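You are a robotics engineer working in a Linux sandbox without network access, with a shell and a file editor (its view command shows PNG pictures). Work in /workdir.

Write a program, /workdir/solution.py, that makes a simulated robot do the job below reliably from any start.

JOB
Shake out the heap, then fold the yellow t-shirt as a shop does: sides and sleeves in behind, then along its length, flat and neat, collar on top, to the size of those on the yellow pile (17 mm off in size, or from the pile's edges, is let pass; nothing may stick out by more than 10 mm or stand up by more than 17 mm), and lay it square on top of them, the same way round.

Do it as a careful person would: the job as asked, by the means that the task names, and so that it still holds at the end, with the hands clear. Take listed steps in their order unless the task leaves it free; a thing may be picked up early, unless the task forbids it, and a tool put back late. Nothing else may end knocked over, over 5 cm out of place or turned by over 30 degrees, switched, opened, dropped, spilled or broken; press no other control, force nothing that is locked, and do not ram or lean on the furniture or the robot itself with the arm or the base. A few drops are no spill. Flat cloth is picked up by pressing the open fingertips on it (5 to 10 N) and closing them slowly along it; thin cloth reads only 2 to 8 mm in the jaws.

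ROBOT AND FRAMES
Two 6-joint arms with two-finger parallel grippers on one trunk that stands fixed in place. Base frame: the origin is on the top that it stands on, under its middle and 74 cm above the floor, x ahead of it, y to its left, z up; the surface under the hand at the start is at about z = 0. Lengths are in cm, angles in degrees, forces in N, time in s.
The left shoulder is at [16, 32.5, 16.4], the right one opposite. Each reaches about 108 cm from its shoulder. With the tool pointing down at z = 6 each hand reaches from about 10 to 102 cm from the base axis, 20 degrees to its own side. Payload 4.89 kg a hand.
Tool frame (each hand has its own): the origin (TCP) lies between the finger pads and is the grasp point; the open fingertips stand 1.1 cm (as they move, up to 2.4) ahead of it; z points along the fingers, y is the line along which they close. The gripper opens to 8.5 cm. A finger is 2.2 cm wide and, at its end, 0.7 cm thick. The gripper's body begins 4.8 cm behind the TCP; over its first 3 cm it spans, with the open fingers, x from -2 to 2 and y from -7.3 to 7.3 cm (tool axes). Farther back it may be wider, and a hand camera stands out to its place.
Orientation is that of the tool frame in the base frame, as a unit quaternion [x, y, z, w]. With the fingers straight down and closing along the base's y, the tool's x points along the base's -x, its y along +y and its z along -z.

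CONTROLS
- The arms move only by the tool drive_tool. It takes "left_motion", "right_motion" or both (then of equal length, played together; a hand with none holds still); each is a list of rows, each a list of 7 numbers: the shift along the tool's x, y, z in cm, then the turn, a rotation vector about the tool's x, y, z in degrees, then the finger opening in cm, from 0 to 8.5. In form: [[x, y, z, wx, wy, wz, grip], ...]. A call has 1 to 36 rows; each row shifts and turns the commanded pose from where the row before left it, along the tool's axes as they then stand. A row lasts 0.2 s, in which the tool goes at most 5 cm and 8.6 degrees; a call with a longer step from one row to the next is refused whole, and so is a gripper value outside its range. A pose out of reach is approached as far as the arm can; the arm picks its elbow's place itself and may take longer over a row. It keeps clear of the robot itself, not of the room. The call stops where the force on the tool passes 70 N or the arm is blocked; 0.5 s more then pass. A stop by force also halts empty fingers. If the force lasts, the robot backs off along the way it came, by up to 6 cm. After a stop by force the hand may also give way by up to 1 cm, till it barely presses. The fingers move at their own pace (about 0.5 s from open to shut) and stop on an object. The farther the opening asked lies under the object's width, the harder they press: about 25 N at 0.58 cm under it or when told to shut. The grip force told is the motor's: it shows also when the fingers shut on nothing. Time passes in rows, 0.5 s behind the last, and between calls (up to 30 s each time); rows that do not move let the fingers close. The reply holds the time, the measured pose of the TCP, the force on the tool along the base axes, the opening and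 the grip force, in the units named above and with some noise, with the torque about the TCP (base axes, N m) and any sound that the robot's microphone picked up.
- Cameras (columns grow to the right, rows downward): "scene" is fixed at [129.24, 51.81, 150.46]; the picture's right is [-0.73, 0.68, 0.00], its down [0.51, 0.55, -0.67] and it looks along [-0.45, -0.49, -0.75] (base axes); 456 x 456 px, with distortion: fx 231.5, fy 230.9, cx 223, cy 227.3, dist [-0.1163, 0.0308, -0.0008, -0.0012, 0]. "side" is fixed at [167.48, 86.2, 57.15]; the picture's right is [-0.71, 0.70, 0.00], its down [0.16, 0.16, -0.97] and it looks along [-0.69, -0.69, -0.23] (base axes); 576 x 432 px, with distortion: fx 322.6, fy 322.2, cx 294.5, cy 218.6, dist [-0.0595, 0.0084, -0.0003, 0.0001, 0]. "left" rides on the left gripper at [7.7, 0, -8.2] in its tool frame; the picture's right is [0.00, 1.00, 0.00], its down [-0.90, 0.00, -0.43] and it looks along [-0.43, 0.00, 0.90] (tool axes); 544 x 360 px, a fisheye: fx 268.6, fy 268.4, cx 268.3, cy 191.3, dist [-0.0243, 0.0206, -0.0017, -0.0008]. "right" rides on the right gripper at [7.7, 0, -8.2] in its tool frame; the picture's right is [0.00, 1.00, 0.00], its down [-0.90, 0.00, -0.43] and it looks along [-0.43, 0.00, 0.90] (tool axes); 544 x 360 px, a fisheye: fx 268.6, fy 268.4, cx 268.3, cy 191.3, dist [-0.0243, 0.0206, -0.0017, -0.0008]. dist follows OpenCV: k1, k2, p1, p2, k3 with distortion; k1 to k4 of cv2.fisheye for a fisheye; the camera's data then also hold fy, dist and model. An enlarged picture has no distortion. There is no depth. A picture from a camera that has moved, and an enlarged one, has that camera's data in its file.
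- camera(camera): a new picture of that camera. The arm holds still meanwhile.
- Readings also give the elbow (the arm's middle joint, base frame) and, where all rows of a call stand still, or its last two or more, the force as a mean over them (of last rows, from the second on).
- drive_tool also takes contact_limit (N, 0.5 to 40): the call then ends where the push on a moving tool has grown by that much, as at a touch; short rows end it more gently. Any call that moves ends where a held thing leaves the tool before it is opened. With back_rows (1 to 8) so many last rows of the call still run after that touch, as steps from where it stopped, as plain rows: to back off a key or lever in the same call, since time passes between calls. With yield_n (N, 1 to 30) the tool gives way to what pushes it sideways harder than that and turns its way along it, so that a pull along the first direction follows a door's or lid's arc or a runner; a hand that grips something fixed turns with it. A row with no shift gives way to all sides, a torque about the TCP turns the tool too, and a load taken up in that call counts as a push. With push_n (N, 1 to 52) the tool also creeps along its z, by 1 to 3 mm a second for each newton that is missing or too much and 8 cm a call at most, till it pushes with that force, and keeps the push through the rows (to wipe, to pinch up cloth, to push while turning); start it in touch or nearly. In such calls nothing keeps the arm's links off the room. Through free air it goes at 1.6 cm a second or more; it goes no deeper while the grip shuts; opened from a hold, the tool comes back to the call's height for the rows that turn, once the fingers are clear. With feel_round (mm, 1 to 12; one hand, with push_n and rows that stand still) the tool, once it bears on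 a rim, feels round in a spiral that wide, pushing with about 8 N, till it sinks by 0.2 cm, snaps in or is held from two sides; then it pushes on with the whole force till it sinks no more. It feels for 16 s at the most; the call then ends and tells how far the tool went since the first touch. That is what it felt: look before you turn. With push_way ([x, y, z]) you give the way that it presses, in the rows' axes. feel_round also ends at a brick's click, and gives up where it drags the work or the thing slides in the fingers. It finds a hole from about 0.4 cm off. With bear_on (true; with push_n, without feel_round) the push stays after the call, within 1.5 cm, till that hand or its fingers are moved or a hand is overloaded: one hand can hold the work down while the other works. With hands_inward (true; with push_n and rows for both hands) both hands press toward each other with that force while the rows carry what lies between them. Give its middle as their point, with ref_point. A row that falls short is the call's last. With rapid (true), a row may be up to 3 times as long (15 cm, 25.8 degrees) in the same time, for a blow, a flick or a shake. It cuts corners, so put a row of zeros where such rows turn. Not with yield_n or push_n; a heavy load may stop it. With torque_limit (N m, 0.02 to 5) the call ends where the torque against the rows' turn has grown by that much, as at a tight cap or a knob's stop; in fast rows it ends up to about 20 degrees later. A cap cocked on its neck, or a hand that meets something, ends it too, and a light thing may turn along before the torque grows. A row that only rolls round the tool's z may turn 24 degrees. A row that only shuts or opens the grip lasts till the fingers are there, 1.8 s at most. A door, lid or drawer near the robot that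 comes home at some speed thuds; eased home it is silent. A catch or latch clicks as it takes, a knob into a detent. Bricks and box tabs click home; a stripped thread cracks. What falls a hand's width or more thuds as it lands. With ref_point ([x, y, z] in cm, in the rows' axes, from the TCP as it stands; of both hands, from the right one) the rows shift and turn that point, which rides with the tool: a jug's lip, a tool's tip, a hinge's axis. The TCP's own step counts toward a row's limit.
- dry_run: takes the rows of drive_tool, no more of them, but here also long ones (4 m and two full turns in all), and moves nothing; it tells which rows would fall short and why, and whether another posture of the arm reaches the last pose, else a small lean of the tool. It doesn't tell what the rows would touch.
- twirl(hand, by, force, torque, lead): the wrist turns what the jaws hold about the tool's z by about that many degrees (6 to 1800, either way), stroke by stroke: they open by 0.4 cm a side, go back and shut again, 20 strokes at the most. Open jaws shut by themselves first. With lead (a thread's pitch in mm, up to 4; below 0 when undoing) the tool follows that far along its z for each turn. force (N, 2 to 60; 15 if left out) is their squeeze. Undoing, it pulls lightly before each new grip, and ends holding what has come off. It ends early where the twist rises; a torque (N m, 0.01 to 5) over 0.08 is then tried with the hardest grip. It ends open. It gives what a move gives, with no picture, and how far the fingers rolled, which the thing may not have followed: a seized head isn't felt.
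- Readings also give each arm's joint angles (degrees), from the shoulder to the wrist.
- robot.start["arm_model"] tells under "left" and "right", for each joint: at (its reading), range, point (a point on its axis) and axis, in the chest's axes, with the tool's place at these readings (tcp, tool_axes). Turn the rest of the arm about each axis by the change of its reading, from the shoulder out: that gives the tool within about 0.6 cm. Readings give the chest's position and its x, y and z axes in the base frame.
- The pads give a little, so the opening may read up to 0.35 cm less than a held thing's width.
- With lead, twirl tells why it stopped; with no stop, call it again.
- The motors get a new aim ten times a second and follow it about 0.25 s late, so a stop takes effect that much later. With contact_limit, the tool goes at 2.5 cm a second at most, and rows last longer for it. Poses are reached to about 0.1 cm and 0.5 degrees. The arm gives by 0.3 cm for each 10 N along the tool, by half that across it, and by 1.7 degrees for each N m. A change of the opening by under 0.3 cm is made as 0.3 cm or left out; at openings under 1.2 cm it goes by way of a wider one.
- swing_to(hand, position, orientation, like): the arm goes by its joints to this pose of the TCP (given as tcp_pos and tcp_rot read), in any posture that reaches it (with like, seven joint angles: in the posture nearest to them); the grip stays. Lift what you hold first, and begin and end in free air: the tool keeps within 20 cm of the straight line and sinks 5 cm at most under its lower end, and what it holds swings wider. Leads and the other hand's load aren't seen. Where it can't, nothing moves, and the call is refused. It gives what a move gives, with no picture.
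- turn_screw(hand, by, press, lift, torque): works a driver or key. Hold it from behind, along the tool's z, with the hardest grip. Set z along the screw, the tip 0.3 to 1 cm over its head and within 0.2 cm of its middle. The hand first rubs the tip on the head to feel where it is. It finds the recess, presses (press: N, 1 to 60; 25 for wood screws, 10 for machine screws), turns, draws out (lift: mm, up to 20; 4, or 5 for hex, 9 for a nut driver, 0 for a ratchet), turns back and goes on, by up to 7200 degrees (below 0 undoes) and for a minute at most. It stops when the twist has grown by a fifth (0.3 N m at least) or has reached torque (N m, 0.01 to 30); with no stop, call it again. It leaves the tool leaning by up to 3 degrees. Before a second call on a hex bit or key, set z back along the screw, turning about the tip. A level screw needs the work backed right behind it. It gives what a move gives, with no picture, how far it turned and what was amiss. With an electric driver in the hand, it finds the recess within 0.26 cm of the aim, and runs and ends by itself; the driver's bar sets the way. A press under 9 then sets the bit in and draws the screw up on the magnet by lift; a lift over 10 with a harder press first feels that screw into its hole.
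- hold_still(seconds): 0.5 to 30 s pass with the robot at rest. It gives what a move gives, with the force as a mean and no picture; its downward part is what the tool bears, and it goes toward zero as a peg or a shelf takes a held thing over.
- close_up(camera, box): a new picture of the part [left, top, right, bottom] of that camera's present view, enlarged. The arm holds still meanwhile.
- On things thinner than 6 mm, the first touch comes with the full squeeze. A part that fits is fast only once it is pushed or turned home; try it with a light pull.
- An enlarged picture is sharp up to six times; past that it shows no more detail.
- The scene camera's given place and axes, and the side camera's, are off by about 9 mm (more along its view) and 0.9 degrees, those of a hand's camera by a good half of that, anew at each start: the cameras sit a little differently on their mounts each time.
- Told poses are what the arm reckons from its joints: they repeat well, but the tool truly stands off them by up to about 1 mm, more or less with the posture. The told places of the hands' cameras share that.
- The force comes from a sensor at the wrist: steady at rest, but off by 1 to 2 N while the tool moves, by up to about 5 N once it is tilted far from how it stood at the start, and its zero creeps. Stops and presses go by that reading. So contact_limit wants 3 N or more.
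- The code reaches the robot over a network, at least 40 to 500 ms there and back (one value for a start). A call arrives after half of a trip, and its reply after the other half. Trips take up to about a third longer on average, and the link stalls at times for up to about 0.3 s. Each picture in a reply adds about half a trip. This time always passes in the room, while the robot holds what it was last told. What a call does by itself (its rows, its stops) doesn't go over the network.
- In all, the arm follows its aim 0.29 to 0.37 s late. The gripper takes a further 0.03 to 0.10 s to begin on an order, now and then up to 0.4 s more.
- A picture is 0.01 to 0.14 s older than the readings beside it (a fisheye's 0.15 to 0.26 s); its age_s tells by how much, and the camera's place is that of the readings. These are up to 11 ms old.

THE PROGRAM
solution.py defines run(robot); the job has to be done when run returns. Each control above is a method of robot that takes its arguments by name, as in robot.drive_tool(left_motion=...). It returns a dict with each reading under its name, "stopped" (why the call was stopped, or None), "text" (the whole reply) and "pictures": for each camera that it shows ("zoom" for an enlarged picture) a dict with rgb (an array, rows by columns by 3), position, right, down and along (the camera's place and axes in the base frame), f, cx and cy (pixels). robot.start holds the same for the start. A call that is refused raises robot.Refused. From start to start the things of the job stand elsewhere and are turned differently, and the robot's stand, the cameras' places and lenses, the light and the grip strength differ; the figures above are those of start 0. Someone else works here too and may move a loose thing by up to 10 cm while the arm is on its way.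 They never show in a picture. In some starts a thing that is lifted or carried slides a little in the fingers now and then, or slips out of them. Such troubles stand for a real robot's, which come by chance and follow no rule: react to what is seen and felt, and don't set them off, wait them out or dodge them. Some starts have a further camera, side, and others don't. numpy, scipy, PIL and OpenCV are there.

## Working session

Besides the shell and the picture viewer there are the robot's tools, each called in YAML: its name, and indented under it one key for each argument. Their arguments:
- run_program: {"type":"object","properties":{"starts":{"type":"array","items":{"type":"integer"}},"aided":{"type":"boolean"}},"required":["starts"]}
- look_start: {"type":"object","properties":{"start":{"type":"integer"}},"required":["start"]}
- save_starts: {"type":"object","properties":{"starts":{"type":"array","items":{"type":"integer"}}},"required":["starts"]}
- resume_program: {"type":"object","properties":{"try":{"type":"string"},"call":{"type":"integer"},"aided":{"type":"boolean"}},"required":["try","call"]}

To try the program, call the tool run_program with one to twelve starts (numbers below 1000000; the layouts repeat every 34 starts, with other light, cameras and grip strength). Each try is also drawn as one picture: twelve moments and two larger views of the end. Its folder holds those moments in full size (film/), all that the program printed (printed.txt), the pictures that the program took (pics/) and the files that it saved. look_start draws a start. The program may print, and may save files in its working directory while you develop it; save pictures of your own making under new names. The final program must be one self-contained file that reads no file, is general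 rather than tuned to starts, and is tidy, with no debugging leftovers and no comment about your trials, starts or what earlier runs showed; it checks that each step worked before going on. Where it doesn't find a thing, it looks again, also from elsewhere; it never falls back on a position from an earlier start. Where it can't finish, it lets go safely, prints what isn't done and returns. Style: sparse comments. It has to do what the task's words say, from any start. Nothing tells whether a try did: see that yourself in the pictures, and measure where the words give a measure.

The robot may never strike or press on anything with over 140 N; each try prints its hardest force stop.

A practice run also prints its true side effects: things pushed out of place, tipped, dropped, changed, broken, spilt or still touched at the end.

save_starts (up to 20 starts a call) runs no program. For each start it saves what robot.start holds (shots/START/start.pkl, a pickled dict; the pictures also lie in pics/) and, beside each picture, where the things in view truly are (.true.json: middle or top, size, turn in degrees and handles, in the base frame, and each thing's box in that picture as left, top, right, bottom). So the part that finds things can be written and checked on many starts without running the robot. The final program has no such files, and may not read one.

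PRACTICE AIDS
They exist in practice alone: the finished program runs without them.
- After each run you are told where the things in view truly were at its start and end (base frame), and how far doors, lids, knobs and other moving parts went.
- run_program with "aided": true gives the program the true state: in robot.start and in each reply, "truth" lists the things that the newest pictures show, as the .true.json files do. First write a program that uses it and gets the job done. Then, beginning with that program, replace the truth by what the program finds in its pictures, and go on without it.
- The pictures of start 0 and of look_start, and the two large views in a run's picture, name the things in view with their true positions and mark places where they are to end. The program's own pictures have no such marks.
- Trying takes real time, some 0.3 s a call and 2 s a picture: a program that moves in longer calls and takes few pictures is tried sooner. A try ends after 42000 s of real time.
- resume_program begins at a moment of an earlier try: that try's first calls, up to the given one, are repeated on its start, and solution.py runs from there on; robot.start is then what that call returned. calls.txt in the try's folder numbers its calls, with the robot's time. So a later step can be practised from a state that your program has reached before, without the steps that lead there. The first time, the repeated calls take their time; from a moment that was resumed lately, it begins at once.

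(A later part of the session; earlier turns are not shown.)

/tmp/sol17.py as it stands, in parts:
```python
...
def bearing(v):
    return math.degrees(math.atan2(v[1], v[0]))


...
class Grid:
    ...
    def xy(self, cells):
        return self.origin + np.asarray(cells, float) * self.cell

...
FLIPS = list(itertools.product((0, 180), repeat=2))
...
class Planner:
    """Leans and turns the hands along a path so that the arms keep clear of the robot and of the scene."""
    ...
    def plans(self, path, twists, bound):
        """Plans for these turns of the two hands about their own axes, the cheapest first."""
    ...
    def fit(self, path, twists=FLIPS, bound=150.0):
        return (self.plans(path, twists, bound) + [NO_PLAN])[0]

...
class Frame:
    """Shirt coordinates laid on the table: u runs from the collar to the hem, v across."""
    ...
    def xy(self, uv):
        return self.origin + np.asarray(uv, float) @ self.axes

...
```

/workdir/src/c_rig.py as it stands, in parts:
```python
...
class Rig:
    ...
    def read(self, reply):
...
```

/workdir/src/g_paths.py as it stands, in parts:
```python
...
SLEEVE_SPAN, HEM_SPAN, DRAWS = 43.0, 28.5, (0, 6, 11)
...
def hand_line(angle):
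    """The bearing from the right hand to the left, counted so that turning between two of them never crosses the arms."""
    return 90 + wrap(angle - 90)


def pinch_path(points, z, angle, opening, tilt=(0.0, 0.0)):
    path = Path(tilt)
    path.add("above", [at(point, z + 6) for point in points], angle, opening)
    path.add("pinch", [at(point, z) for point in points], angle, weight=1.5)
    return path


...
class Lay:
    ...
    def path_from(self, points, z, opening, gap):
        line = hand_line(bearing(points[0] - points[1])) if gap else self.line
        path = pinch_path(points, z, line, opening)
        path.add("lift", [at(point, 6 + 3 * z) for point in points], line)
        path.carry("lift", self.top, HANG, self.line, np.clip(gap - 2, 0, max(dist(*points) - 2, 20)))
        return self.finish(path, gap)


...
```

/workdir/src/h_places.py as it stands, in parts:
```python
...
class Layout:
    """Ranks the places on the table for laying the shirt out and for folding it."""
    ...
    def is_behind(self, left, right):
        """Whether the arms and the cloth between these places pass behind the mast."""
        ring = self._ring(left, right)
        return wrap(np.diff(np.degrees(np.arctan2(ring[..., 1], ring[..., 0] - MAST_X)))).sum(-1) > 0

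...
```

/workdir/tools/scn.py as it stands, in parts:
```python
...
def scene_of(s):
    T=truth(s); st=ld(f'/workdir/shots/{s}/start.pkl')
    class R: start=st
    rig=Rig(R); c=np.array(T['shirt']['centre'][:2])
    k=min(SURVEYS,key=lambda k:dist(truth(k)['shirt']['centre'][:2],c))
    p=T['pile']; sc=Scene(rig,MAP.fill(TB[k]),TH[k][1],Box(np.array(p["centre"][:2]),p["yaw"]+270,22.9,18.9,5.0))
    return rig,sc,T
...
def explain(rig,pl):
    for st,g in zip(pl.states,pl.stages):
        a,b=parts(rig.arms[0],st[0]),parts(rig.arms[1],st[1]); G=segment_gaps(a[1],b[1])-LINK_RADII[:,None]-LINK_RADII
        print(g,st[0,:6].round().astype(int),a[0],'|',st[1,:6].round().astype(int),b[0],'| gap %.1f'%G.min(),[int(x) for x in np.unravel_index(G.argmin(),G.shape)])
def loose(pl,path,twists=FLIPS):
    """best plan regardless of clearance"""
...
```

```bash
cd /workdir; cat tools/lib.py | head -40; cat > /tmp/h8.py <<'E'
exec(open('/workdir/tools/scn.py').read())
log=lambda *a:print(*a,flush=True)
rig,sc,T=scene_of(8); L=Layout(Planner(rig,sc)); pickle.dump((L.folding,L.opening) if 0 else 0,open('/tmp/x.pkl','wb'))
F=Frame((44.1,31.9),251.7); face=-1
corners=[F.xy((42.9,s*14.2)) for s in (1,-1)]
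for side in (1,-1):
    pts=corners[::side]; line=hand_line(bearing(pts[0]-pts[1]))
    P=L.planner.plans(pinch_path(pts,0,line,2.7),FLIPS,100.)
    print('side',side,np.round(pts),'line',line,'behind',L.is_behind(*pts),[round(p.cost,1) for p in P])
    for lay in L.folding[side*face]:
        path=lay.path_from(pts,0,2.7,HEM_SPAN); pl=loose(L.planner,path)
        print('  lay',lay.end.round(),lay.line,round(lay.cost),'fit',L.planner.fit(path,FLIPS,400).cost,'loose',pl.cost,pl.twists)
        if P: explain(rig,pl)
E
export OMP_NUM_THREADS=1; time python /tmp/h8.py 2>&1 | cut -c1-260
```

```text
import glob,pickle,re,sys,os,json,time
for _f in sorted(glob.glob('/workdir/src/[a-y]_*.py')): exec(compile(open(_f).read(),_f,'exec'))
def ld(f): return pickle.load(open(f,'rb'))
def log(*a): print(*a)
def keep(*a): pass
np.set_printoptions(linewidth=200,suppress=True,precision=2)
def grid(tiles,cols,path='/workdir/view/g.png'):
    h=max(t.shape[0] for t in tiles);w=max(t.shape[1] for t in tiles);out=[]
    for t in tiles:
        if t.ndim==2: t=np.dstack([t]*3)
        o=np.zeros((h,w,3),'u1');o[:t.shape[0],:t.shape[1]]=t;out.append(o)
    while len(out)%cols: out.append(np.zeros((h,w,3),'u1'))
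    cv2.imwrite(path,np.vstack([np.hstack(out[i:i+cols]) for i in range(0,len(out),cols)])[...,::-1])
def label(t,s,y=14,c=(255,0,0)):
    t=np.ascontiguousarray(t); cv2.putText(t,str(s),(3,y),0,0.5,c,1,cv2.LINE_AA); return t
class Stub:
    def __init__(s,state): s.state=state; s.arms=ARMS
ARMS=[Arm(ld('/workdir/shots/2/start.pkl'),h) for h in HANDS]
def mkview(d,errors=None):
    i=HANDS.index(d['cam']); v=View(d['pic'],i); v.hide(*blockers(ARMS,d['state'],i))
    if errors is not None: v.remount(errors[i])
    return v
SURVEYS=[0,1,2,9,12,15,17,18,20,27,28,32]
def survey(s): 
    D=[dict(ld(f),cam='left' if 'left' in f else 'right') for f in sorted(glob.glob(f'/workdir/runs/006_start{s}/k*t[0-3].pkl'))]
    return [mkview(d) for d in D],{t['name']+str(t['centre'][2]>3 and 'folded' in t['name']):t for d in D for t in d['truth']}
def draw(S,V,z=0.3,half=32,px=320):
    g=Grid(S.centre,half,2*half/px); im=V.flat(g,z)[0].copy()
    for c,ar in S.reds: cv2.circle(im,tuple(int(x) for x in g.cells(c)),int((ar/3.14)**.5/g.cell),(0,0,255),1)
    cv2.polylines(im,[g.cells(S.rim).round().astype('i4')],True,(0,130,0)); return g,im
layout False 120.0 {1: (np.float64(10.033473917921814), 6.0, 0.0), -1: (np.float64(1.0033125261095048), 6.0, 0.0)} 
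  folding {1: [([23.0, -22.0], -120, 1, 34.0), ([15.0, -29.0], -120, 1, 65.4)], -1: [([15.0, -24.0], -120, -1, 55.5), ([23.0, -22.0], -120, -1, 64.3)]} 
  opening [([11.0, 3.0], 165, -1, 15.7), ([11.0, -2.0], 150, -1, 17.3), ([11.0, -8.0], -165, -1, 20.8), ([33.0, 16.0], 75, 1, 21.2), ([33.0, 16.0], 75, -1, 21.8), ([41.0, 19.0], 75, 1, 29.4), ([36.0, 7.0], 60, 1, 40.5), ([34.0, 7.0], 60, -1, 78.2)] 
  lines [([43.0, -16.0], -45, 1, 0.2), ([71.0, 23.0], 45, 1, 0.3), ([78.0, 31.0], 45, 1, 0.5), ([-14.0, -20.0], 180, 1, 0.6), ([59.0, 8.0], 15, 1, 0.6), ([59.0, 8.0], 15, 1, 0.6), ([44.0, -4.0], -30, 1, 0.7), ([44.0, 3.0], 30, 1, 0.7), ([34.0, -12.0], 15, 1, 0
side 1 [[ 44. -13.]
 [ 17.  -4.]] line -18.299999999999983 behind False [np.float64(0.4)]
  lay [ 15. -24.] 150.0 55 fit inf loose 6.5221252027148156 (0, 180)
above [  45  -13    8 -198    9   -3] r9.3 j[  42   35   81  107   86 -156] own2-6 28.1 hand 15.5 mast2-2 17.7 | [ 17  -4   8 162  -9   3] r8.1 j[  60   -1  135  136  100 -101] own2-6 16.5 hand 10.1 mast1-7 5.6 | gap 14.2 [2, 7]
pinch [  45  -13    2 -198    9   -3] r9.3 j[  42   39   84  114   86 -156] own2-6 28.1 hand 15.5 mast2-2 17.4 | [ 17  -4   2 162  -9   3] r5.7 j[  60    8  139  148  100 -101] own2-6 14.6 hand 10.1 mast1-7 3.2 | gap 14.8 [6, 5]
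lift [  45  -13    8 -198    9   -3] r9.3 j[  42   35   81  107   86 -156] own2-6 28.1 hand 15.5 mast2-2 17.7 | [ 17  -4   8 162  -9   3] r8.1 j[  60   -1  135  136  100 -101] own2-6 16.5 hand 10.1 mast1-7 5.6 | gap 14.2 [2, 7]
lift [  45   -9   15 -188   10   -1] r12.7 j[  39   27   83  102   85 -150] own2-6 28.0 hand 15.6 mast2-2 19.2 | [ 17  -5  15 172 -10   1] r11.2 j[  59  -11  132  124   99 -114] own2-6 18.1 hand 11.2 mast1-10 8.8 | gap 16.3 [3, 7]
lift [  46   -5   22 -177   10    0] r15.7 j[  35   21   82   95   84 -143] own2-6 28.0 hand 15.7 mast2-2 20.3 | [ 17  -7  22 183 -10  -5] r13.4 j[  55  -22  130  117   95 -129] own2-6 19.1 hand 13.4 mast1-10 12.6 | gap 17.9 [6, 8]
lift [  46    3   28 -156    9    4] r15.5 j[  27    9   89   92   82 -130] own2-6 28.0 hand 15.5 mast1-2 20.4 | [ 20  -9  28 204  -5 -13] r6.5 j[  41  -31  126  108   83 -162] own2-6 20.4 hand 16.0 mast2-9 18.3 | gap 18.1 [7, 8]
lift [  44   11   32 -135    7    7] r14.6 j[  19   -2   95   89   81 -116] own2-6 27.9 hand 14.6 mast1-2 19.7 | [ 24 -10  32 225   3 -18] r6.1 j[ 27 -29 118  94  73 163] own2-6 23.6 hand 18.9 mast1-2 20.4 | gap 17.9 [7, 8]
lift [  41   17   36 -114    4    9] r13.7 j[  12  -13   99   85   80 -102] own2-6 27.5 hand 13.7 mast1-2 19.2 | [ 29  -9  36 246   5 -13] r17.4 j[ 26 -20 106  87  76 140] own2-6 26.6 hand 19.4 mast1-2 20.3 | gap 17.6 [7, 8]
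lift [ 37  21  39 -93   1  10] r12.9 j[  6 -22 102  80  80 -87] own2-6 27.3 hand 12.9 mast1-2 19.0 | [ 35  -7  39 267   4 -10] r19.0 j[ 27 -10  93  84  79 120] own2-6 28.0 hand 19.0 mast1-2 20.4 | gap 17.3 [7, 8]
lift [ 33  23  42 -72  -3  10] r12.4 j[  3 -30 102  75  81 -69] own2-6 27.3 hand 12.4 mast1-2 19.0 | [ 41  -3  42 288   3 -10] r18.0 j[ 29   0  80  82  80 101] own2-6 28.0 hand 18.0 mast1-2 20.5 | gap 17.1 [7, 8]
lift [ 29  24  45 -51  -6   8] r8.9 j[  3 -35 100  72  83 -47] own2-8 26.6 hand 12.1 mast1-2 19.0 | [ 46   3  45 309   2 -11] r12.6 j[31 11 65 79 79 82] own2-6 28.0 hand 17.4 mast1-2 20.8 | gap 16.8 [7, 8]
lift [ 27  23  47 -30  -9   5] r7.6 j[ 10 -35  97  71  87 -20] own2-8 26.4 hand 11.5 mast1-2 19.1 | [ 50  10  47 330  -1 -11] r6.5 j[35 23 46 76 81 65] own2-6 28.1 hand 16.5 mast2-2 20.1 | gap 15.5 [7, 8]
stretch [ 26  24  47 -30  -9   5] r6.6 j[  8 -37  98  70  86 -21] own2-8 26.0 hand 11.5 mast1-2 19.1 | [ 51   9  47 330  -1 -11] r6.3 j[34 23 45 75 81 64] own2-6 28.1 hand 16.5 mast2-2 20.1 | gap 17.6 [7, 8]
shake [ 26  24  37 -30  -9   5] r6.6 j[  8 -42 115  82  86 -21] own1-10 21.3 hand 11.6 mast1-2 19.1 | [ 51   9  37 330  -1 -11] r13.0 j[34 19 66 92 81 64] own2-6 28.0 hand 16.5 mast2-2 20.4 | gap 17.6 [7, 8]
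shake [ 26  24  47 -30  -9   5] r6.6 j[  8 -37  98  70  86 -21] own2-8 26.0 hand 11.5 mast1-2 19.1 | [ 51   9  47 330  -1 -11] r6.3 j[34 23 45 75 81 64] own2-6 28.1 hand 16.5 mast2-2 20.1 | gap 17.6 [7, 8]
lay [ 23  19  40 -30  -9   5] r8.8 j[ 25 -37 109  82  89  -5] own2-8 24.3 hand 11.9 mast1-2 20.2 | [ 48   4  40 330   6  -9] r12.5 j[30 16 64 79 79 60] own2-6 28.0 hand 16.8 mast1-2 20.8 | gap 18.7 [7, 8]
lay [ 20  14  35 -30  -9   5] r12.0 j[ 40 -34 115  91  92  10] own1-8 23.4 hand 12.5 mast2-8 19.9 | [ 45  -1  35 330   6  -9] r16.8 j[27  7 82 88 79 57] own2-6 28.0 hand 16.8 mast1-2 20.4 | gap 18.7 [7, 8]
lay [ 17   8  30 -30  -9   5] r13.3 j[ 52 -27 120 102  94  22] own1-8 22.7 hand 13.3 mast2-8 13.5 | [ 43  -7  30 330  10 -12] r17.3 j[21  1 96 91 75 51] own2-6 27.8 hand 17.3 mast1-2 19.8 | gap 19.8 [7, 8]
lay [ 14   2  23 -30  -4   2] r8.8 j[ 62 -14 121 112  93  32] own2-6 22.3 hand 14.1 mast2-8 6.3 | [ 39 -13  22 330  15 -14] r17.7 j[ 13  -5 112  96  73  41] own2-6 25.1 hand 17.7 mast1-2 19.3 | gap 19.6 [9, 1]
lay [ 10  -5  15 -30   4  -2] r5.2 j[ 66   3 117 115  87  36] own2-6 23.9 hand 15.2 mast1-10 2.7 | [ 36 -20  14 330  17 -21] r17.4 j[  0 -10 129 102  69  27] own1-8 17.4 hand 17.4 mast1-2 19.0 | gap 8.8 [9, 1]
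lay [  7 -11   7 -30   2  -7] r5.2 j[ 75  19 109 121  90  45] own2-6 25.8 hand 14.6 mast2-8 2.7 | [ 32 -27   6 330  18 -39] r6.0 j[-24  -6 144 103  63  -2] own1-8 6.0 hand 16.3 mast1-2 21.0 | gap 4.8 [7, 2]
lay [  2 -18   3 -30 -19 -12] r6.5 j[ 88  34  94 116 109  60] own2-6 28.0 hand 11.2 mast2-6 4.7 | [ 29 -33   3 330  27 -33] r5.4 j[-29   0 144 104  76  -5] own1-8 5.4 hand 14.2 mast1-2 21.8 | gap 5.7 [7, 1]
open [  2 -18   3 -30 -19 -12] r6.5 j[ 88  33  94 116 109  60] own2-6 28.0 hand 11.2 mast2-6 4.7 | [ 29 -33   3 330  31 -35] r6.6 j[-29   5 141 100  76  -5] own1-8 6.6 hand 14.2 mast1-2 21.8 | gap 5.6 [7, 1]
wipe [  1 -20   3 -30 -16  -8] r6.1 j[ 89  35  92 119 106  60] own2-6 28.1 hand 11.7 mast2-4 5.1 | [ 27 -35   2 330  34 -31] r6.1 j[-32   4 142 100  82  -5] own1-8 6.1 hand 13.1 mast1-2 22.3 | gap 6.2 [7, 1]
rise [  0 -21   8 -30 -14  -4] r6.4 j[ 88  30  93 119 104  59] own2-6 28.1 hand 12.2 mast2-6 4.4 | [ 27 -36   7 330  34 -31] r5.7 j[-33  -5 139  88  83  -6] own1-8 5.7 hand 12.8 mast1-2 22.6 | gap 6.3 [7, 1]
  lay [ 23. -22.] 150.0 64 fit 9.842105646605832 loose 7.686204452806861 (180, 180)
above [ 45 -13   8 -18   9  -3] r14.7 j[ 42  35  81 107  86  24] own2-6 28.1 hand 14.7 mast2-2 17.7 | [ 17  -4   8 162  -9   3] r8.1 j[  60   -1  135  136  100 -101] own2-6 16.5 hand 10.1 mast1-7 5.6 | gap 12.8 [8, 8]
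pinch [ 45 -13   2 -18   9  -3] r14.7 j[ 42  39  84 114  86  24] own2-6 28.1 hand 14.7 mast2-2 17.4 | [ 17  -4   2 162  -9   3] r5.7 j[  60    8  139  148  100 -101] own2-6 14.6 hand 10.1 mast1-7 3.2 | gap 12.8 [8, 8]
lift [ 45 -13   8 -18   9  -3] r14.7 j[ 42  35  81 107  86  24] own2-6 28.1 hand 14.7 mast2-2 17.7 | [ 17  -4   8 162  -9   3] r8.1 j[  60   -1  135  136  100 -101] own2-6 16.5 hand 10.1 mast1-7 5.6 | gap 12.8 [8, 8]
lift [ 46 -10  15  -9  10  -2] r15.3 j[ 39  28  82 102  85  29] own2-6 28.0 hand 15.3 mast2-2 19.1 | [ 17  -5  15 171 -10   2] r11.1 j[  59  -10  131  125   99 -113] own2-6 18.2 hand 11.1 mast1-10 8.9 | gap 12.3 [8, 8]
lift [47 -6 21  0 10  0] r15.7 j[35 22 81 95 84 35] own2-6 28.0 hand 15.7 mast2-2 20.1 | [ 18  -6  21 180 -10  -5] r13.1 j[  54  -21  130  119   95 -126] own2-6 19.0 hand 13.1 mast1-10 12.5 | gap 12.6 [8, 8]
lift [48  2 27 19  9  3] r16.0 j[27 13 86 92 83 46] own2-6 28.0 hand 16.0 mast1-2 20.4 | [ 21  -8  27 199  -6 -13] r9.3 j[  42  -28  127  112   85 -156] own2-6 20.2 hand 15.7 mast1-10 18.2 | gap 12.3 [8, 8]
lift [47  9 31 38  8  6] r16.3 j[20  4 90 89 82 57] own2-6 28.0 hand 16.3 mast1-2 19.7 | [ 25  -9  31 218   7 -26] r6.1 j[ 20 -29 121  95  63 163] own2-6 22.4 hand 20.4 mast1-2 19.7 | gap 12.2 [8, 8]
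lift [45 15 34 56  6  8] r16.7 j[13 -5 94 86 81 69] own2-6 27.9 hand 16.7 mast1-2 19.3 | [ 30  -8  34 236   3 -14] r12.2 j[ 27 -19 108  93  76 151] own2-6 26.0 hand 18.9 mast1-2 20.3 | gap 11.9 [8, 8]
lift [43 20 37 75  3 10] r17.2 j[  6 -13  97  83  80  81] own2-6 27.7 hand 17.2 mast1-2 19.0 | [ 36  -7  37 255   2 -11] r19.0 j[ 27 -11  97  89  79 132] own2-6 27.7 hand 19.0 mast1-2 20.3 | gap 11.7 [8, 8]
lift [40 24 40 94 -1 10] r17.8 j[  1 -20  99  80  80  95] own2-6 27.6 hand 17.8 mast2-3 18.9 | [ 42  -4  40 274   1 -10] r18.5 j[ 27  -2  85  87  81 114] own2-6 28.0 hand 18.5 mast1-2 20.4 | gap 11.5 [8, 8]
lift [ 38  26  43 113  -4   9] r16.1 j[ -2 -25  99  77  81 111] own2-6 27.7 hand 18.4 mast2-3 18.0 | [ 48   0  43 293  -1 -11] r15.5 j[28  8 72 86 81 96] own2-6 28.0 hand 17.7 mast1-2 20.5 | gap 11.2 [8, 8]
lift [ 36  26  45 131  -7   8] r13.2 j[ -2 -28  97  75  82 130] own2-6 27.8 hand 18.6 mast2-3 18.2 | [ 53   5  45 311  -1 -14] r9.5 j[29 19 56 82 78 79] own2-6 28.0 hand 17.4 mast1-2 20.6 | gap 11.0 [8, 8]
lift [ 35  26  47 150  -9   5] r11.6 j[  1 -29  95  75  85 152] own2-6 28.0 hand 17.4 mast1-2 19.0 | [ 58  12  47 330  -6 -20] r6.0 j[31 27 44 86 76 63] own2-6 28.0 hand 17.4 mast2-2 20.2 | gap 9.7 [8, 8]
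stretch [ 34  26  47 150  -9   5] r11.2 j[  0 -30  95  74  85 151] own2-6 27.9 hand 17.4 mast1-2 19.0 | [ 59  11  47 330  -6 -20] r5.8 j[30 27 43 86 76 62] own2-6 28.0 hand 17.4 mast2-2 20.2 | gap 11.8 [8, 8]
shake [ 34  26  37 150  -9   5] r11.2 j[  0 -35 112  87  85 151] own2-6 25.2 hand 17.4 mast1-2 19.0 | [ 59  11  37 330  -6 -20] r12.1 j[ 30  24  63 102  76  62] own2-6 28.0 hand 17.4 mast2-2 20.4 | gap 11.8 [8, 8]
shake [ 34  27  47 150  -6   9] r11.3 j[ -4 -30  94  70  80 146] own2-6 28.0 hand 18.5 mast2-3 17.3 | [ 59  11  47 330  -6 -20] r5.8 j[30 27 43 86 76 62] own2-6 28.0 hand 17.4 mast2-2 20.2 | gap 11.9 [8, 8]
lay [ 31  22  40 150  -4  14] r10.6 j[  3 -33 107  78  77 154] own1-10 26.0 hand 18.7 mast1-2 19.0 | [ 56   6  40 330   4 -14] r9.2 j[28 23 55 82 76 58] own2-6 28.0 hand 17.2 mast1-2 20.5 | gap 12.9 [8, 8]
lay [ 28  17  35 150  -1  18] r6.5 j[ 11 -34 116  86  73 162] own1-10 23.7 hand 19.0 mast1-2 19.2 | [ 53   1  35 330   6  -9] r14.4 j[26 17 69 85 79 56] own2-6 28.0 hand 16.8 mast1-2 20.3 | gap 12.9 [8, 8]
lay [ 25  12  30 150   2  33] r7.4 j[  9 -39 129  93  57 160] own2-6 19.6 hand 21.4 mast1-2 19.1 | [ 50  -4  30 330   9  -5] r16.2 j[24 13 81 88 82 54] own2-6 28.0 hand 16.2 mast1-2 20.1 | gap 14.2 [8, 8]
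lay [ 21   5  22 150 -12  19] r5.8 j[  46  -25  136  133   86 -163] own2-6 16.1 hand 15.6 mast1-10 15.1 | [ 46 -10  23 330   9  -5] r16.1 j[ 19   5 101 100  82  49] own2-6 27.2 hand 16.1 mast1-2 19.7 | gap 15.1 [8, 8]
lay [ 17  -1  15 150  -8  16] r10.6 j[  57   -7  135  146   88 -153] own2-6 16.5 hand 15.1 mast1-10 8.1 | [ 43 -16  15 330  11  -1] r15.3 j[ 15   3 115 108  86  45] own2-6 24.3 hand 15.3 mast1-2 19.4 | gap 14.0 [8, 8]
lay [ 14  -8   7 150  -4  14] r6.4 j[  64   11  130  154   87 -145] own2-6 19.1 hand 15.1 mast1-7 3.9 | [ 39 -22   7 330   9   6] r13.9 j[ 13   3 129 122  94  43] own2-6 19.1 hand 13.9 mast1-2 19.2 | gap 9.4 [9, 1]
lay [ 11 -14   3 150   1  22] r5.9 j[  67   21  128  170   80 -141] own2-6 20.0 hand 16.4 mast1-7 3.4 | [ 35 -28   3 330   3  15] r11.1 j[ 12   1 142 136 104  43] own2-6 13.0 hand 11.8 mast1-2 19.2 | gap 5.0 [9, 1]
open [ 11 -14   3 150   8  24] r6.5 j[  63   21  129  169   72 -144] own2-6 19.7 hand 17.8 mast1-7 4.0 | [ 35 -28   3 330   1  22] r10.6 j[ 17   3 141 136 111  49] own2-6 13.7 hand 10.6 mast1-2 19.5 | gap 6.5 [9, 1]
wipe [  9 -16   3 150  15  26] r6.0 j[  63   25  125  168   65 -143] own2-6 21.3 hand 18.9 mast1-6 4.1 | [ 33 -30   3 330  -9  34] r7.9 j[ 24   6 148 147 125  56] own2-6 9.7 hand 7.9 mast1-2 20.1 | gap 5.5 [9, 1]
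rise [  9 -17   7 150  18  41] r6.4 j[  59   24  132  186   55 -141] own2-6 18.8 hand 20.4 mast1-6 4.6 | [ 33 -31   8 330  -7  38] r7.4 j[ 25  -2 143 129 128  59] own2-6 12.3 hand 7.4 mast1-2 20.1 | gap 5.8 [9, 1]
side -1 [[ 17.  -4.]
 [ 44. -13.]] line 161.70000000000002 behind False [np.float64(0.4)]
  lay [ 15. -29.] -30.0 65 fit inf loose 1.7591198904811594 (180, 180)
above [ 17  -4   8 162  -9   3] r8.1 j[  64    8  127  142   97 -134] own2-6 20.1 hand 13.3 mast1-7 5.6 | [ 45 -13   8 342   9  -3] r15.7 j[ 17  11 118 121  84  35] own2-6 23.5 hand 15.7 mast1-2 19.5 | gap 12.8 [8, 8]
pinch [ 17  -4   2 162  -9   3] r5.7 j[  64   16  130  153   97 -134] own2-6 18.9 hand 13.3 mast1-7 3.2 | [ 45 -13   2 342   9  -3] r15.7 j[ 17  17 121 130  84  35] own2-6 22.4 hand 15.7 mast1-2 19.5 | gap 12.8 [8, 8]
lift [ 17  -4   8 162  -9   3] r8.1 j[  64    8  127  142   97 -134] own2-6 20.1 hand 13.3 mast1-7 5.6 | [ 45 -13   8 342   9  -3] r15.7 j[ 17  11 118 121  84  35] own2-6 23.5 hand 15.7 mast1-2 19.5 | gap 12.8 [8, 8]
lift [ 18  -1  15 151 -11   0] r11.5 j[  62   -2  125  129  100 -148] own2-6 20.9 hand 12.8 mast1-9 9.0 | [ 44 -15  15 331   9  -5] r15.9 j[ 15   3 116 112  83  44] own2-6 24.1 hand 15.9 mast1-2 19.4 | gap 12.2 [8, 8]
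lift [ 20   2  21 140 -14  -1] r7.0 j[  59  -10  122  118  103 -161] own2-6 22.1 hand 12.4 mast2-6 12.7 | [ 43 -16  21 320   8  -6] r16.2 j[ 14  -4 112 103  82  53] own2-6 25.1 hand 16.2 mast1-2 19.3 | gap 12.6 [8, 8]
lift [ 25   8  27 119  -9   6] r7.5 j[ 41 -22 123 112  91 160] own2-6 21.7 hand 15.9 mast2-9 20.9 | [ 39 -17  27 299   5  -9] r16.9 j[ 12 -13 113  97  80  73] own2-6 25.0 hand 16.9 mast1-2 19.2 | gap 12.3 [8, 8]
lift [31 12 31 98 -1 10] r18.6 j[ 24 -22 115  98  82 122] own2-6 24.4 hand 18.6 mast1-2 20.1 | [ 35 -16  31 278   1 -10] r17.8 j[ 15 -20 113  94  80  97] own2-6 25.0 hand 17.8 mast1-2 19.3 | gap 12.1 [8, 8]
lift [38 14 34 77  2 10] r17.7 j[ 17 -15 104  90  80  93] own2-6 26.9 hand 17.7 mast1-2 19.5 | [ 31 -14  34 256  -2 -10] r17.8 j[ 22 -24 111  93  82 126] own2-6 25.4 hand 18.6 mast1-2 19.9 | gap 11.9 [8, 8]
lift [43 14 37 55  6  8] r16.8 j[15 -6 91 82 81 70] own2-6 28.0 hand 16.8 mast1-2 19.4 | [ 27  -9  37 235  -6  -8] r7.5 j[ 35 -23 107  93  87 160] own2-6 26.3 hand 16.7 mast1-2 21.3 | gap 11.7 [8, 8]
lift [48 13 40 34  8  6] r16.1 j[16  3 78 74 82 50] own2-6 28.1 hand 16.1 mast1-2 19.5 | [ 24  -3  40 214 -15  -4] r6.1 j[  52  -16  100   97   99 -163] own2-6 27.4 hand 13.1 mast2-6 19.1 | gap 12.6 [8, 8]
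lift [51 10 43 13 10  2] r12.3 j[19 11 64 67 85 31] own2-6 28.1 hand 15.3 mast1-2 19.7 | [ 24   4  43 193 -10  -2] r13.3 j[  57   -5   85   88   97 -136] own2-6 28.0 hand 13.3 mast2-6 19.0 | gap 11.2 [8, 8]
lift [51  7 45 -9  5 -1] r10.0 j[23 14 57 67 89 15] own2-6 28.1 hand 13.0 mast1-2 20.0 | [ 24  11  45 171 -11  -3] r11.3 j[  60    5   72   85   98 -111] own2-6 28.0 hand 11.3 mast3-6 19.2 | gap 8.3 [3, 7]
lift [ 50   5  47 -30   2   4] r10.0 j[24 12 57 69 85 -6] own2-6 28.1 hand 12.3 mast1-2 20.1 | [ 27  18  47 150 -14  -4] r9.1 j[ 63  16  56  82 100 -88] own2-6 28.0 hand 9.1 mast2-3 17.6 | gap 6.4 [4, 7]
stretch [ 51   5  47 -30   2   4] r9.3 j[24 14 55 69 85 -6] own2-6 28.1 hand 12.3 mast1-2 20.1 | [ 26  18  47 150  -9  -6] r9.7 j[ 61  16  57  82  95 -89] own2-6 28.0 hand 10.2 mast2-3 17.8 | gap 6.3 [4, 9]
shake [ 51   5  37 -30   2   4] r12.5 j[24 11 74 84 85 -6] own2-6 28.0 hand 12.5 mast1-2 20.1 | [ 26  18  37 150  -9  -6] r10.2 j[ 61  13  75  98  95 -89] own2-6 28.0 hand 10.2 mast2-3 19.1 | gap 7.3 [4, 7]
shake [ 51   5  47 -30   2   4] r9.3 j[24 14 55 69 85 -6] own2-6 28.1 hand 12.3 mast1-2 20.1 | [ 26  18  47 150  -9  -6] r9.7 j[ 61  16  57  82  95 -89] own2-6 28.0 hand 10.2 mast2-3 17.8 | gap 6.3 [4, 9]
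lay [ 48  -1  40 -30   2   4] r12.9 j[30 13 68 80 85  0] own2-6 28.0 hand 12.9 mast1-2 20.8 | [ 23  13  40 150  -7  -2] r10.2 j[ 62   8  74  87  95 -89] own2-6 28.0 hand 10.2 mast2-6 19.6 | gap 6.8 [6, 5]
lay [ 45  -6  35 -30   4  -2] r12.7 j[38 19 66 80 89  8] own2-6 28.0 hand 12.7 mast2-3 19.5 | [ 20   8  35 150  -7  -2] r10.1 j[ 62   0  91  95  95 -89] own2-6 28.0 hand 10.1 mast2-6 15.7 | gap 7.1 [6, 5]
lay [ 43 -11  30 -30   9  -5] r12.1 j[43 25 63 79 88 13] own2-6 28.0 hand 13.4 mast2-3 18.0 | [ 17   3  30 150  -7  -2] r10.1 j[ 62  -8 105 102  95 -88] own2-6 26.6 hand 10.1 mast2-6 13.2 | gap 7.0 [3, 7]
lay [ 39 -18  23 -30   9  -5] r13.3 j[49 31 66 88 87 18] own2-6 28.0 hand 14.1 mast2-3 15.7 | [ 13  -3  23 150 -11   1] r8.9 j[ 66 -14 122 112 100 -84] own2-6 22.0 hand 8.9 mast1-10 9.4 | gap 9.2 [3, 7]
lay [ 35 -24  15 -30   9  -5] r12.9 j[54 39 65 95 86 24] own2-6 28.0 hand 14.7 mast2-3 12.9 | [ 10  -9  15 150  -9   5] r8.3 j[ 67 -17 135 116 100 -83] own2-6 16.6 hand 9.0 mast1-10 5.8 | gap 9.4 [6, 5]
lay [ 32 -30   7 -30   9  -5] r10.4 j[ 59  48  60 100  85  29] own2-6 28.0 hand 15.3 mast2-3 9.9 | [  6 -15   7 150 -10  12] r6.6 j[ 73 -14 146 123 103 -76] own2-6 10.9 hand 8.0 mast1-9 4.1 | gap 8.9 [6, 5]
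lay [ 28 -36   3 -30  11  -1] r8.4 j[ 62  55  54 103  80  31] own2-6 28.0 hand 16.2 mast2-3 7.9 | [  3 -21   3 150 -12  19] r6.5 j[ 80 -12 151 122 105 -68] own2-6 8.0 hand 7.5 mast2-7 6.4 | gap 8.4 [8, 0]
open [ 28 -36   3 -30  11  -1] r8.4 j[ 62  55  53 103  80  31] own2-6 28.0 hand 16.2 mast2-3 7.9 | [  3 -21   3 150 -12  19] r6.6 j[ 80 -12 151 122 105 -68] own2-6 8.1 hand 7.5 mast2-7 6.4 | gap 8.4 [8, 0]
wipe [ 27 -39   3 -30  14   4] r7.9 j[ 63  57  52 105  76  32] own2-6 28.1 hand 16.9 mast2-3 7.4 | [  1 -24   3 150 -17  21] r6.1 j[ 87 -12 152 119 107 -60] own1-8 6.4 hand 7.2 mast2-7 8.6 | gap 6.5 [8, 0]
rise [ 26 -40   8 -30  16   8] r8.3 j[ 62  53  52 105  72  32] own2-6 28.1 hand 17.4 mast2-3 8.0 | [  0 -25   8 150 -21  24] r6.3 j[ 92 -18 146 103 109 -53] own1-9 6.3 hand 6.8 mast2-7 8.8 | gap 6.6 [8, 0]
  lay [ 23. -22.] -30.0 34 fit inf loose 2.5220267773425418 (180, 180)
above [ 17  -4   8 162  -9   3] r8.1 j[  64    8  127  142   97 -134] own2-6 20.1 hand 13.3 mast1-7 5.6 | [ 45 -13   8 342   9  -3] r15.7 j[ 17  11 118 121  84  35] own2-6 23.5 hand 15.7 mast1-2 19.5 | gap 12.8 [8, 8]
pinch [ 17  -4   2 162  -9   3] r5.7 j[  64   16  130  153   97 -134] own2-6 18.9 hand 13.3 mast1-7 3.2 | [ 45 -13   2 342   9  -3] r15.7 j[ 17  17 121 130  84  35] own2-6 22.4 hand 15.7 mast1-2 19.5 | gap 12.8 [8, 8]
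lift [ 17  -4   8 162  -9   3] r8.1 j[  64    8  127  142   97 -134] own2-6 20.1 hand 13.3 mast1-7 5.6 | [ 45 -13   8 342   9  -3] r15.7 j[ 17  11 118 121  84  35] own2-6 23.5 hand 15.7 mast1-2 19.5 | gap 12.8 [8, 8]
lift [ 19  -1  15 151 -11   0] r11.6 j[  61   -3  125  129  100 -148] own2-6 20.8 hand 12.8 mast1-9 9.1 | [ 44 -14  15 331   9  -5] r15.9 j[ 16   4 115 112  83  44] own2-6 24.4 hand 15.9 mast1-2 19.4 | gap 12.2 [8, 8]
lift [ 21   3  21 140 -14  -1] r6.2 j[  58  -11  123  118  103 -163] own2-6 21.8 hand 12.5 mast2-6 13.6 | [ 44 -15  21 320   8  -6] r16.2 j[ 14  -2 111 103  82  54] own2-6 25.5 hand 16.2 mast1-2 19.3 | gap 12.6 [8, 8]
lift [ 27  10  27 119  -9   6] r9.6 j[ 37 -24 124 111  90 156] own2-6 21.5 hand 16.3 mast1-2 21.6 | [ 41 -15  27 299   5  -9] r17.0 j[ 14  -9 110  98  80  75] own2-6 25.7 hand 17.0 mast1-2 19.3 | gap 12.3 [8, 8]
lift [34 15 31 98 -1 10] r18.6 j[ 18 -22 115  97  81 117] own2-6 24.5 hand 18.6 mast1-2 19.6 | [ 38 -14  31 278   1 -10] r17.9 j[ 17 -15 109  96  80 100] own2-6 25.8 hand 17.9 mast1-2 19.5 | gap 12.1 [8, 8]
lift [41 17 34 77  2 10] r17.5 j[ 11 -14 103  89  80  87] own2-6 27.1 hand 17.5 mast1-2 19.2 | [ 34 -10  34 256  -2 -10] r18.6 j[ 25 -17 107  96  82 129] own2-6 26.3 hand 18.6 mast1-2 20.2 | gap 11.9 [8, 8]
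lift [47 18 37 55  6  8] r16.5 j[ 9 -4 89 81 81 64] own2-6 28.0 hand 16.5 mast1-2 19.1 | [ 31  -5  37 235  -6  -8] r6.7 j[ 37 -14 101  96  87 162] own2-6 27.2 hand 16.6 mast1-2 21.6 | gap 11.7 [8, 8]
lift [53 18 40 34  8  6] r15.9 j[10  6 74 73 83 43] own2-6 28.1 hand 15.9 mast1-2 19.1 | [ 29   2  40 214 -14   3] r6.7 j[  53   -3   87   91  103 -162] own2-6 28.0 hand 12.4 mast2-6 21.5 | gap 11.5 [8, 8]
lift [56 16 43 13 10  2] r10.6 j[12 15 59 65 86 24] own2-6 28.1 hand 14.3 mast1-2 19.2 | [ 29  10  43 193 -10  -2] r13.3 j[  55    6   75   88   97 -138] own2-6 28.0 hand 13.3 mast2-3 22.2 | gap 10.3 [3, 7]
lift [58 14 45 -9  6  4] r9.2 j[13 16 55 66 85  4] own2-6 28.1 hand 12.8 mast1-2 19.3 | [ 31  18  45 171 -11  -8] r12.1 j[  57   14   63   91   95 -115] own2-6 28.0 hand 12.1 mast2-3 18.5 | gap 6.6 [3, 7]
lift [ 58  13  47 -30   1  11] r10.5 j[ 12  12  59  72  79 -18] own2-6 28.1 hand 12.9 mast1-2 19.2 | [ 34  25  47 150 -14 -15] r8.0 j[ 58  23  51  94  94 -93] own2-6 28.0 hand 10.6 mast2-3 14.9 | gap 6.2 [4, 7]
stretch [ 59  12  47 -30   1  11] r9.8 j[ 12  14  57  72  79 -18] own2-6 28.1 hand 12.9 mast1-2 19.2 | [ 34  25  47 150  -6 -20] r8.3 j[ 55  22  52  94  83 -94] own2-6 28.0 hand 12.7 mast2-3 15.6 | gap 6.1 [4, 9]
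shake [ 59  12  37 -30   5   9] r12.8 j[ 13  14  70  81  80 -18] own2-6 28.0 hand 12.8 mast1-2 19.3 | [ 34  26  37 150  -3 -15] r12.2 j[ 55  23  64 101  84 -94] own2-6 28.0 hand 12.6 mast2-3 15.3 | gap 6.3 [4, 7]
shake [ 59  12  47 -30   1  11] r9.8 j[ 12  14  57  72  79 -18] own2-6 28.1 hand 12.9 mast1-2 19.2 | [ 34  25  47 150  -6 -20] r8.3 j[ 55  22  52  94  83 -94] own2-6 28.0 hand 12.7 mast2-3 15.6 | gap 6.1 [4, 9]
lay [ 56   7  40 -30   2   4] r12.3 j[ 20  15  65  79  85 -10] own2-6 28.0 hand 12.3 mast1-2 19.8 | [ 31  20  40 150  -7 -13] r11.5 j[ 57  15  70 100  89 -93] own2-6 28.0 hand 11.5 mast2-3 18.1 | gap 7.1 [4, 7]
lay [ 53   1  35 -30   4  -2] r11.9 j[28 19 66 80 90 -2] own2-6 28.0 hand 11.9 mast1-2 20.6 | [ 28  15  35 150  -5  -9] r11.5 j[ 56   9  82 101  89 -94] own2-6 28.0 hand 11.5 mast2-3 20.7 | gap 7.4 [4, 7]
lay [ 50  -4  30 -30   4  -2] r12.4 j[34 21 71 86 90  4] own2-6 28.0 hand 12.4 mast2-2 20.3 | [ 25  11  30 150  -7  -2] r10.4 j[ 59   5  93 103  95 -92] own2-6 28.0 hand 10.4 mast2-6 18.4 | gap 6.2 [3, 7]
lay [ 46 -10  23 -30   4  -2] r13.0 j[40 25 76 96 89 10] own2-6 28.0 hand 13.0 mast2-3 18.8 | [ 21   4  23 150 -11   1] r9.2 j[ 61  -1 111 115 100 -89] own2-6 25.3 hand 9.2 mast2-6 12.4 | gap 6.9 [3, 7]
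lay [ 43 -17  15 -30   9  -5] r13.7 j[46 35 72 97 87 16] own2-6 28.0 hand 13.7 mast2-3 16.8 | [ 17  -2  15 150  -9   5] r9.2 j[ 61  -4 125 121 100 -89] own2-6 21.0 hand 9.2 mast1-10 8.2 | gap 7.8 [3, 7]
lay [ 39 -23   7 -30   9  -5] r14.4 j[ 51  43  69 103  86  21] own2-6 28.0 hand 14.4 mast2-3 14.3 | [ 14  -8   7 150  -9   5] r6.7 j[ 62  -5 141 135 100 -88] own2-6 13.6 hand 9.2 mast1-7 4.2 | gap 10.5 [6, 5]
lay [ 36 -29   3 -30   9  -5] r11.3 j[ 56  51  61 103  86  26] own2-6 28.0 hand 14.9 mast2-3 11.7 | [ 10 -14   3 150 -13   7] r6.6 j[ 67  -7 151 142 105 -83] own1-6 7.9 hand 8.0 mast1-9 4.8 | gap 11.4 [6, 5]
open [ 36 -29   3 -30   9  -5] r11.3 j[ 56  51  61 103  86  26] own2-6 28.0 hand 14.9 mast2-3 11.7 | [ 10 -14   3 150 -13   7] r6.6 j[ 67  -7 151 141 105 -83] own1-6 7.9 hand 8.0 mast1-9 4.8 | gap 11.4 [6, 5]
wipe [ 34 -32   3 -30   9  -5] r9.3 j[ 58  54  55 100  85  28] own2-6 28.0 hand 15.2 mast2-3 10.3 | [  8 -17   3 150 -10  12] r6.2 j[ 67 -10 152 134 104 -82] own1-6 7.4 hand 8.1 mast1-9 6.3 | gap 10.2 [6, 5]
rise [ 33 -33   8 -30   9  -5] r7.7 j[59 53 50 94 85 28] own2-6 28.0 hand 15.2 mast2-3 9.9 | [  8 -18   8 150 -10  12] r8.0 j[ 68 -22 148 119 104 -82] own1-9 9.4 hand 8.1 mast1-9 7.2 | gap 10.2 [6, 5]
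real	0m56.572s
user	0m54.096s
sys	0m0.889s
```

```bash
cd /workdir; cat src/b_kin.py; grep -n -B8 -A3 "AGAIN" runs/017_start19/log.txt | cut -c1-400
```

```text
# ---------------------------------------------------------------- arm geometry

UPPER, FORE, OFFSET, WRIST, FLANGE = 42.5, 39.2, 13.4, 10.0, 24.2
MAST = np.array([[[0, 0, 0], [0, 0, 6]], [[-7, 0, 10], [4, 0, 10]], [[0, 0, 8], [-15, 0, 78]],
                 [[-13, 0, 78], [-13, 0, 90]]], float)
MAST_RADII, MAST_X = np.array([5.5, 4.5, 2.5, 6.0]), -8.0
MAST_SLACK = np.array([0.5, 0.5, 1.0, 1.5, 2.0, 2.5, 2.5, 2.5, 2.5])
LINK_RADII = np.array([7.5, 7.5, 5.5, 6.0, 4.5, 4.2, 4.2, 4.2, 2.2, 2.5, 1.5])


def segment_gaps(a, b):
    """Distances between the segments a (..., m, 2, dim) and b (..., n, 2, dim), as (..., m, n)."""
    a, b = (np.moveaxis(x, (-2, -1), (0, 1)).astype(np.float32, order="C") for x in (a[..., :, None, :, :], b[..., None, :, :, :]))
    u, v, w = a[1] - a[0], b[1] - b[0], [p - q for p, q in zip(a[0], b[0])]
    uu, vv, uv, uw, vw = (sum(p * q for p, q in zip(x, y)) for x, y in ((u, u), (v, v), (u, v), (u, w), (v, w)))
    s = np.clip((uv * vw - vv * uw) / np.maximum(uu * vv - uv * uv, 1e-3), 0, 1)
    t = np.clip((uv * s + vw) / (vv + 1e-6), 0, 1)
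    s = np.clip((uv * t - uw) / (uu + 1e-6), 0, 1)
    return np.sqrt(sum((z + s * x - t * y) ** 2 for x, y, z in zip(u, v, w)))


class Arm:
    """Closed-form posture (elbow up) of one arm, with its links as capsules."""

    def __init__(self, start, hand):
        model = start["arm_model"][hand]
        self.base = np.array(model["point"][0]) + start["chest position"]
        self.side = model["axis"][0][2]
        self.limits = np.delete(np.array(model["range"]), 2, axis=0)

    def solve(self, pos, rot):
        """For arrays of poses: the joint angles, the links, and the room (cm) left by the arm's own limits."""
        x, y, z = rot[..., 0], rot[..., 1], rot[..., 2]
        wrist = pos - FLANGE * z
        d = wrist - self.base
        radius = np.hypot(d[..., 0], d[..., 1])
        az = np.arctan2(d[..., 1], d[..., 0]) - self.side * np.arcsin(np.minimum(OFFSET / (radius + 1e-9), 1))
        out = np.stack([np.cos(az), np.sin(az), 0 * az], -1)
        across = self.side * np.cross(UP, out)
        axis5 = self.side * unit(np.cross(z, across))
        elbow_end = d - WRIST * axis5
        r, h = (elbow_end * out).sum(-1), elbow_end[..., 2]
        span = np.hypot(r, h)
        bend = np.arccos(np.clip((span ** 2 - UPPER ** 2 - FORE ** 2) / (2 * UPPER * FORE), -1, 1))
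        lift = np.arctan2(r, h) - np.arctan2(FORE * np.sin(bend), UPPER + FORE * np.cos(bend))
        joints = np.degrees(np.stack([
            self.side * ((az + np.pi) % (2 * np.pi) - np.pi), lift, bend,
            lift + bend + np.arctan2(axis5[..., 2], (axis5 * out).sum(-1)),
            np.arccos(np.clip((z * across).sum(-1), -1, 1)),
            self.side * np.arctan2((axis5 * y).sum(-1), -(axis5 * x).sum(-1))], -1))
        base = self.base + 0 * pos
        elbow = base + UPPER * (np.sin(lift)[..., None] * out + np.cos(lift)[..., None] * UP)
        knuckle = wrist - WRIST * axis5
        lens = pos + 7.7 * x - 9.0 * z
        links = np.stack([np.stack(ends, -2) for ends in (
            (base - 16 * UP, base + UP), (base, base + 15 * across), (base + 13.8 * across, elbow + 13.8 * across),
            (elbow + 15 * across, elbow + across), (elbow + 0.7 * across, knuckle - 12.7 * across),
            (knuckle - 14 * across, knuckle), (knuckle - 1.5 * axis5, wrist), (wrist - 1.5 * z, pos - 10 * z),
            (lens - 2 * y, lens + 2 * y), (pos - 6 * z - 4.5 * y, pos - 6 * z + 4.5 * y), (pos - 4 * z, pos + z))], -3)
        joint_room = np.minimum(joints - self.limits[:, 0], self.limits[:, 1] - joints)
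        joint_room[..., 4] = np.minimum(joints[..., 4], 180 - joints[..., 4]) - 15
        own = segment_gaps(links[..., :3, :, :], links[..., 5:, :, :]) - LINK_RADII[:3, None] - LINK_RADII[5:]
        hand = segment_gaps(links[..., 4:5, :, :], links[..., 8:, :, :]) - LINK_RADII[4] - LINK_RADII[8:]
        mast = segment_gaps(MAST, links[..., 2:, :, :]) - MAST_RADII[:, None] - LINK_RADII[2:] + MAST_SLACK
        room = np.minimum.reduce([joint_room.min(-1) / 2, UPPER + FORE - span, radius - OFFSET - 3,
                                  own.min((-1, -2)), hand.min((-1, -2)), mast.min((-1, -2))])
        return joints, links, room


def arms_gap(links_a, links_b):
    return (segment_gaps(links_a, links_b) - LINK_RADII[:, None] - LINK_RADII).min((-1, -2))


def arms_gaps(links_a, links_b, far=6.5):
    """The gap for each of one arm's postures with each of the other's; wide gaps are not worked out."""
    means = [links.mean(0) for links in (links_a, links_b)]
    spread = [np.linalg.norm(links - mean, axis=-1).max((0, 2)) + LINK_RADII for links, mean in zip((links_a, links_b), means)]
    m, n = np.nonzero(segment_gaps(*means) - spread[0][:, None] - spread[1] < far)
    gaps = segment_gaps(links_a.swapaxes(0, 1)[m], links_b.swapaxes(0, 1)[n])
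    return (gaps - (LINK_RADII[m] + LINK_RADII[n])[:, None, None]).min(0, initial=far)
29-stretched t=103.2 real=763 l:[64.52, 6.41, 47.34] F[-3.0, -2.5, 0.3] w0.36 r:[20.18, -19.56, 47.39] F[3.5, 1.0, -0.7] w0.32 stopped in row 4 (left hand): the force on the tool changed by as much as was asked; the commanded pose now lies on the row's line, as far along as the tool got
30-gap 49.9
31-moved t=104.3 real=781 l:[63.27, 5.83, 47.37] F[-0.5, -1.5, -0.1] w0.36 r:[21.38, -18.87, 47.51] F[0.5, 0.2, -1.0] w0.32 
32-shaken t=106.5 real=825 l:[63.12, 5.76, 47.36] F[-1.5, -0.7, 0.8] w0.36 r:[21.31, -18.81, 47.45] F[-0.2, -0.3, -0.9] w0.32 
33-moved t=111.7 real=1157 l:[43.95, 39.55, 8.81] F[0.1, -1.7, 0.9] w0.36 r:[3.46, 13.06, 10.74] F[1.2, -0.1, -0.3] w0.32 
34-moved t=112.7 real=1232 l:[43.99, 39.49, 8.68] F[0.0, -1.8, 1.2] w0.36 r:[3.49, 13.03, 10.76] F[1.2, -0.1, -0.3] w0.32 
35-moved t=113.8 real=1288 l:[43.99, 39.48, 8.69] F[0.1, -2.0, 1.2] w0.36 r:[3.49, 13.03, 10.76] F[1.0, -0.2, -0.4] w0.32 
36-moved t=114.8 real=1337 l:[44.04, 39.55, 8.7] F[-0.1, -1.8, 1.1] w0.36 r:[3.49, 13.03, 10.76] F[1.1, 0.0, -0.2] w0.32 
37:AGAIN the arms were stopped on their way
38-set down [False  True] [[44.0, 39.6, 8.7, 29.9, -3.9, 26.7, 0.0], [3.5, 13.0, 10.8, 29.7, -5.6, 5.6, 0.0]] [ 51. -21.] -45
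39-moved t=124.7 real=1725 l:[42.07, 42.03, 30.39] F[-0.2, -0.2, 0.4] w8.51 r:[50.2, -20.78, 3.3] F[-0.6, 0.0, 0.4] w0.32 
40-released t=127.0 real=1778 l:[42.01, 41.94, 30.4] F[-0.7, -0.1, 0.1] w8.51 r:[53.46, -23.99, 8.18] F[-0.5, -0.6, -0.1] w1.44 
```

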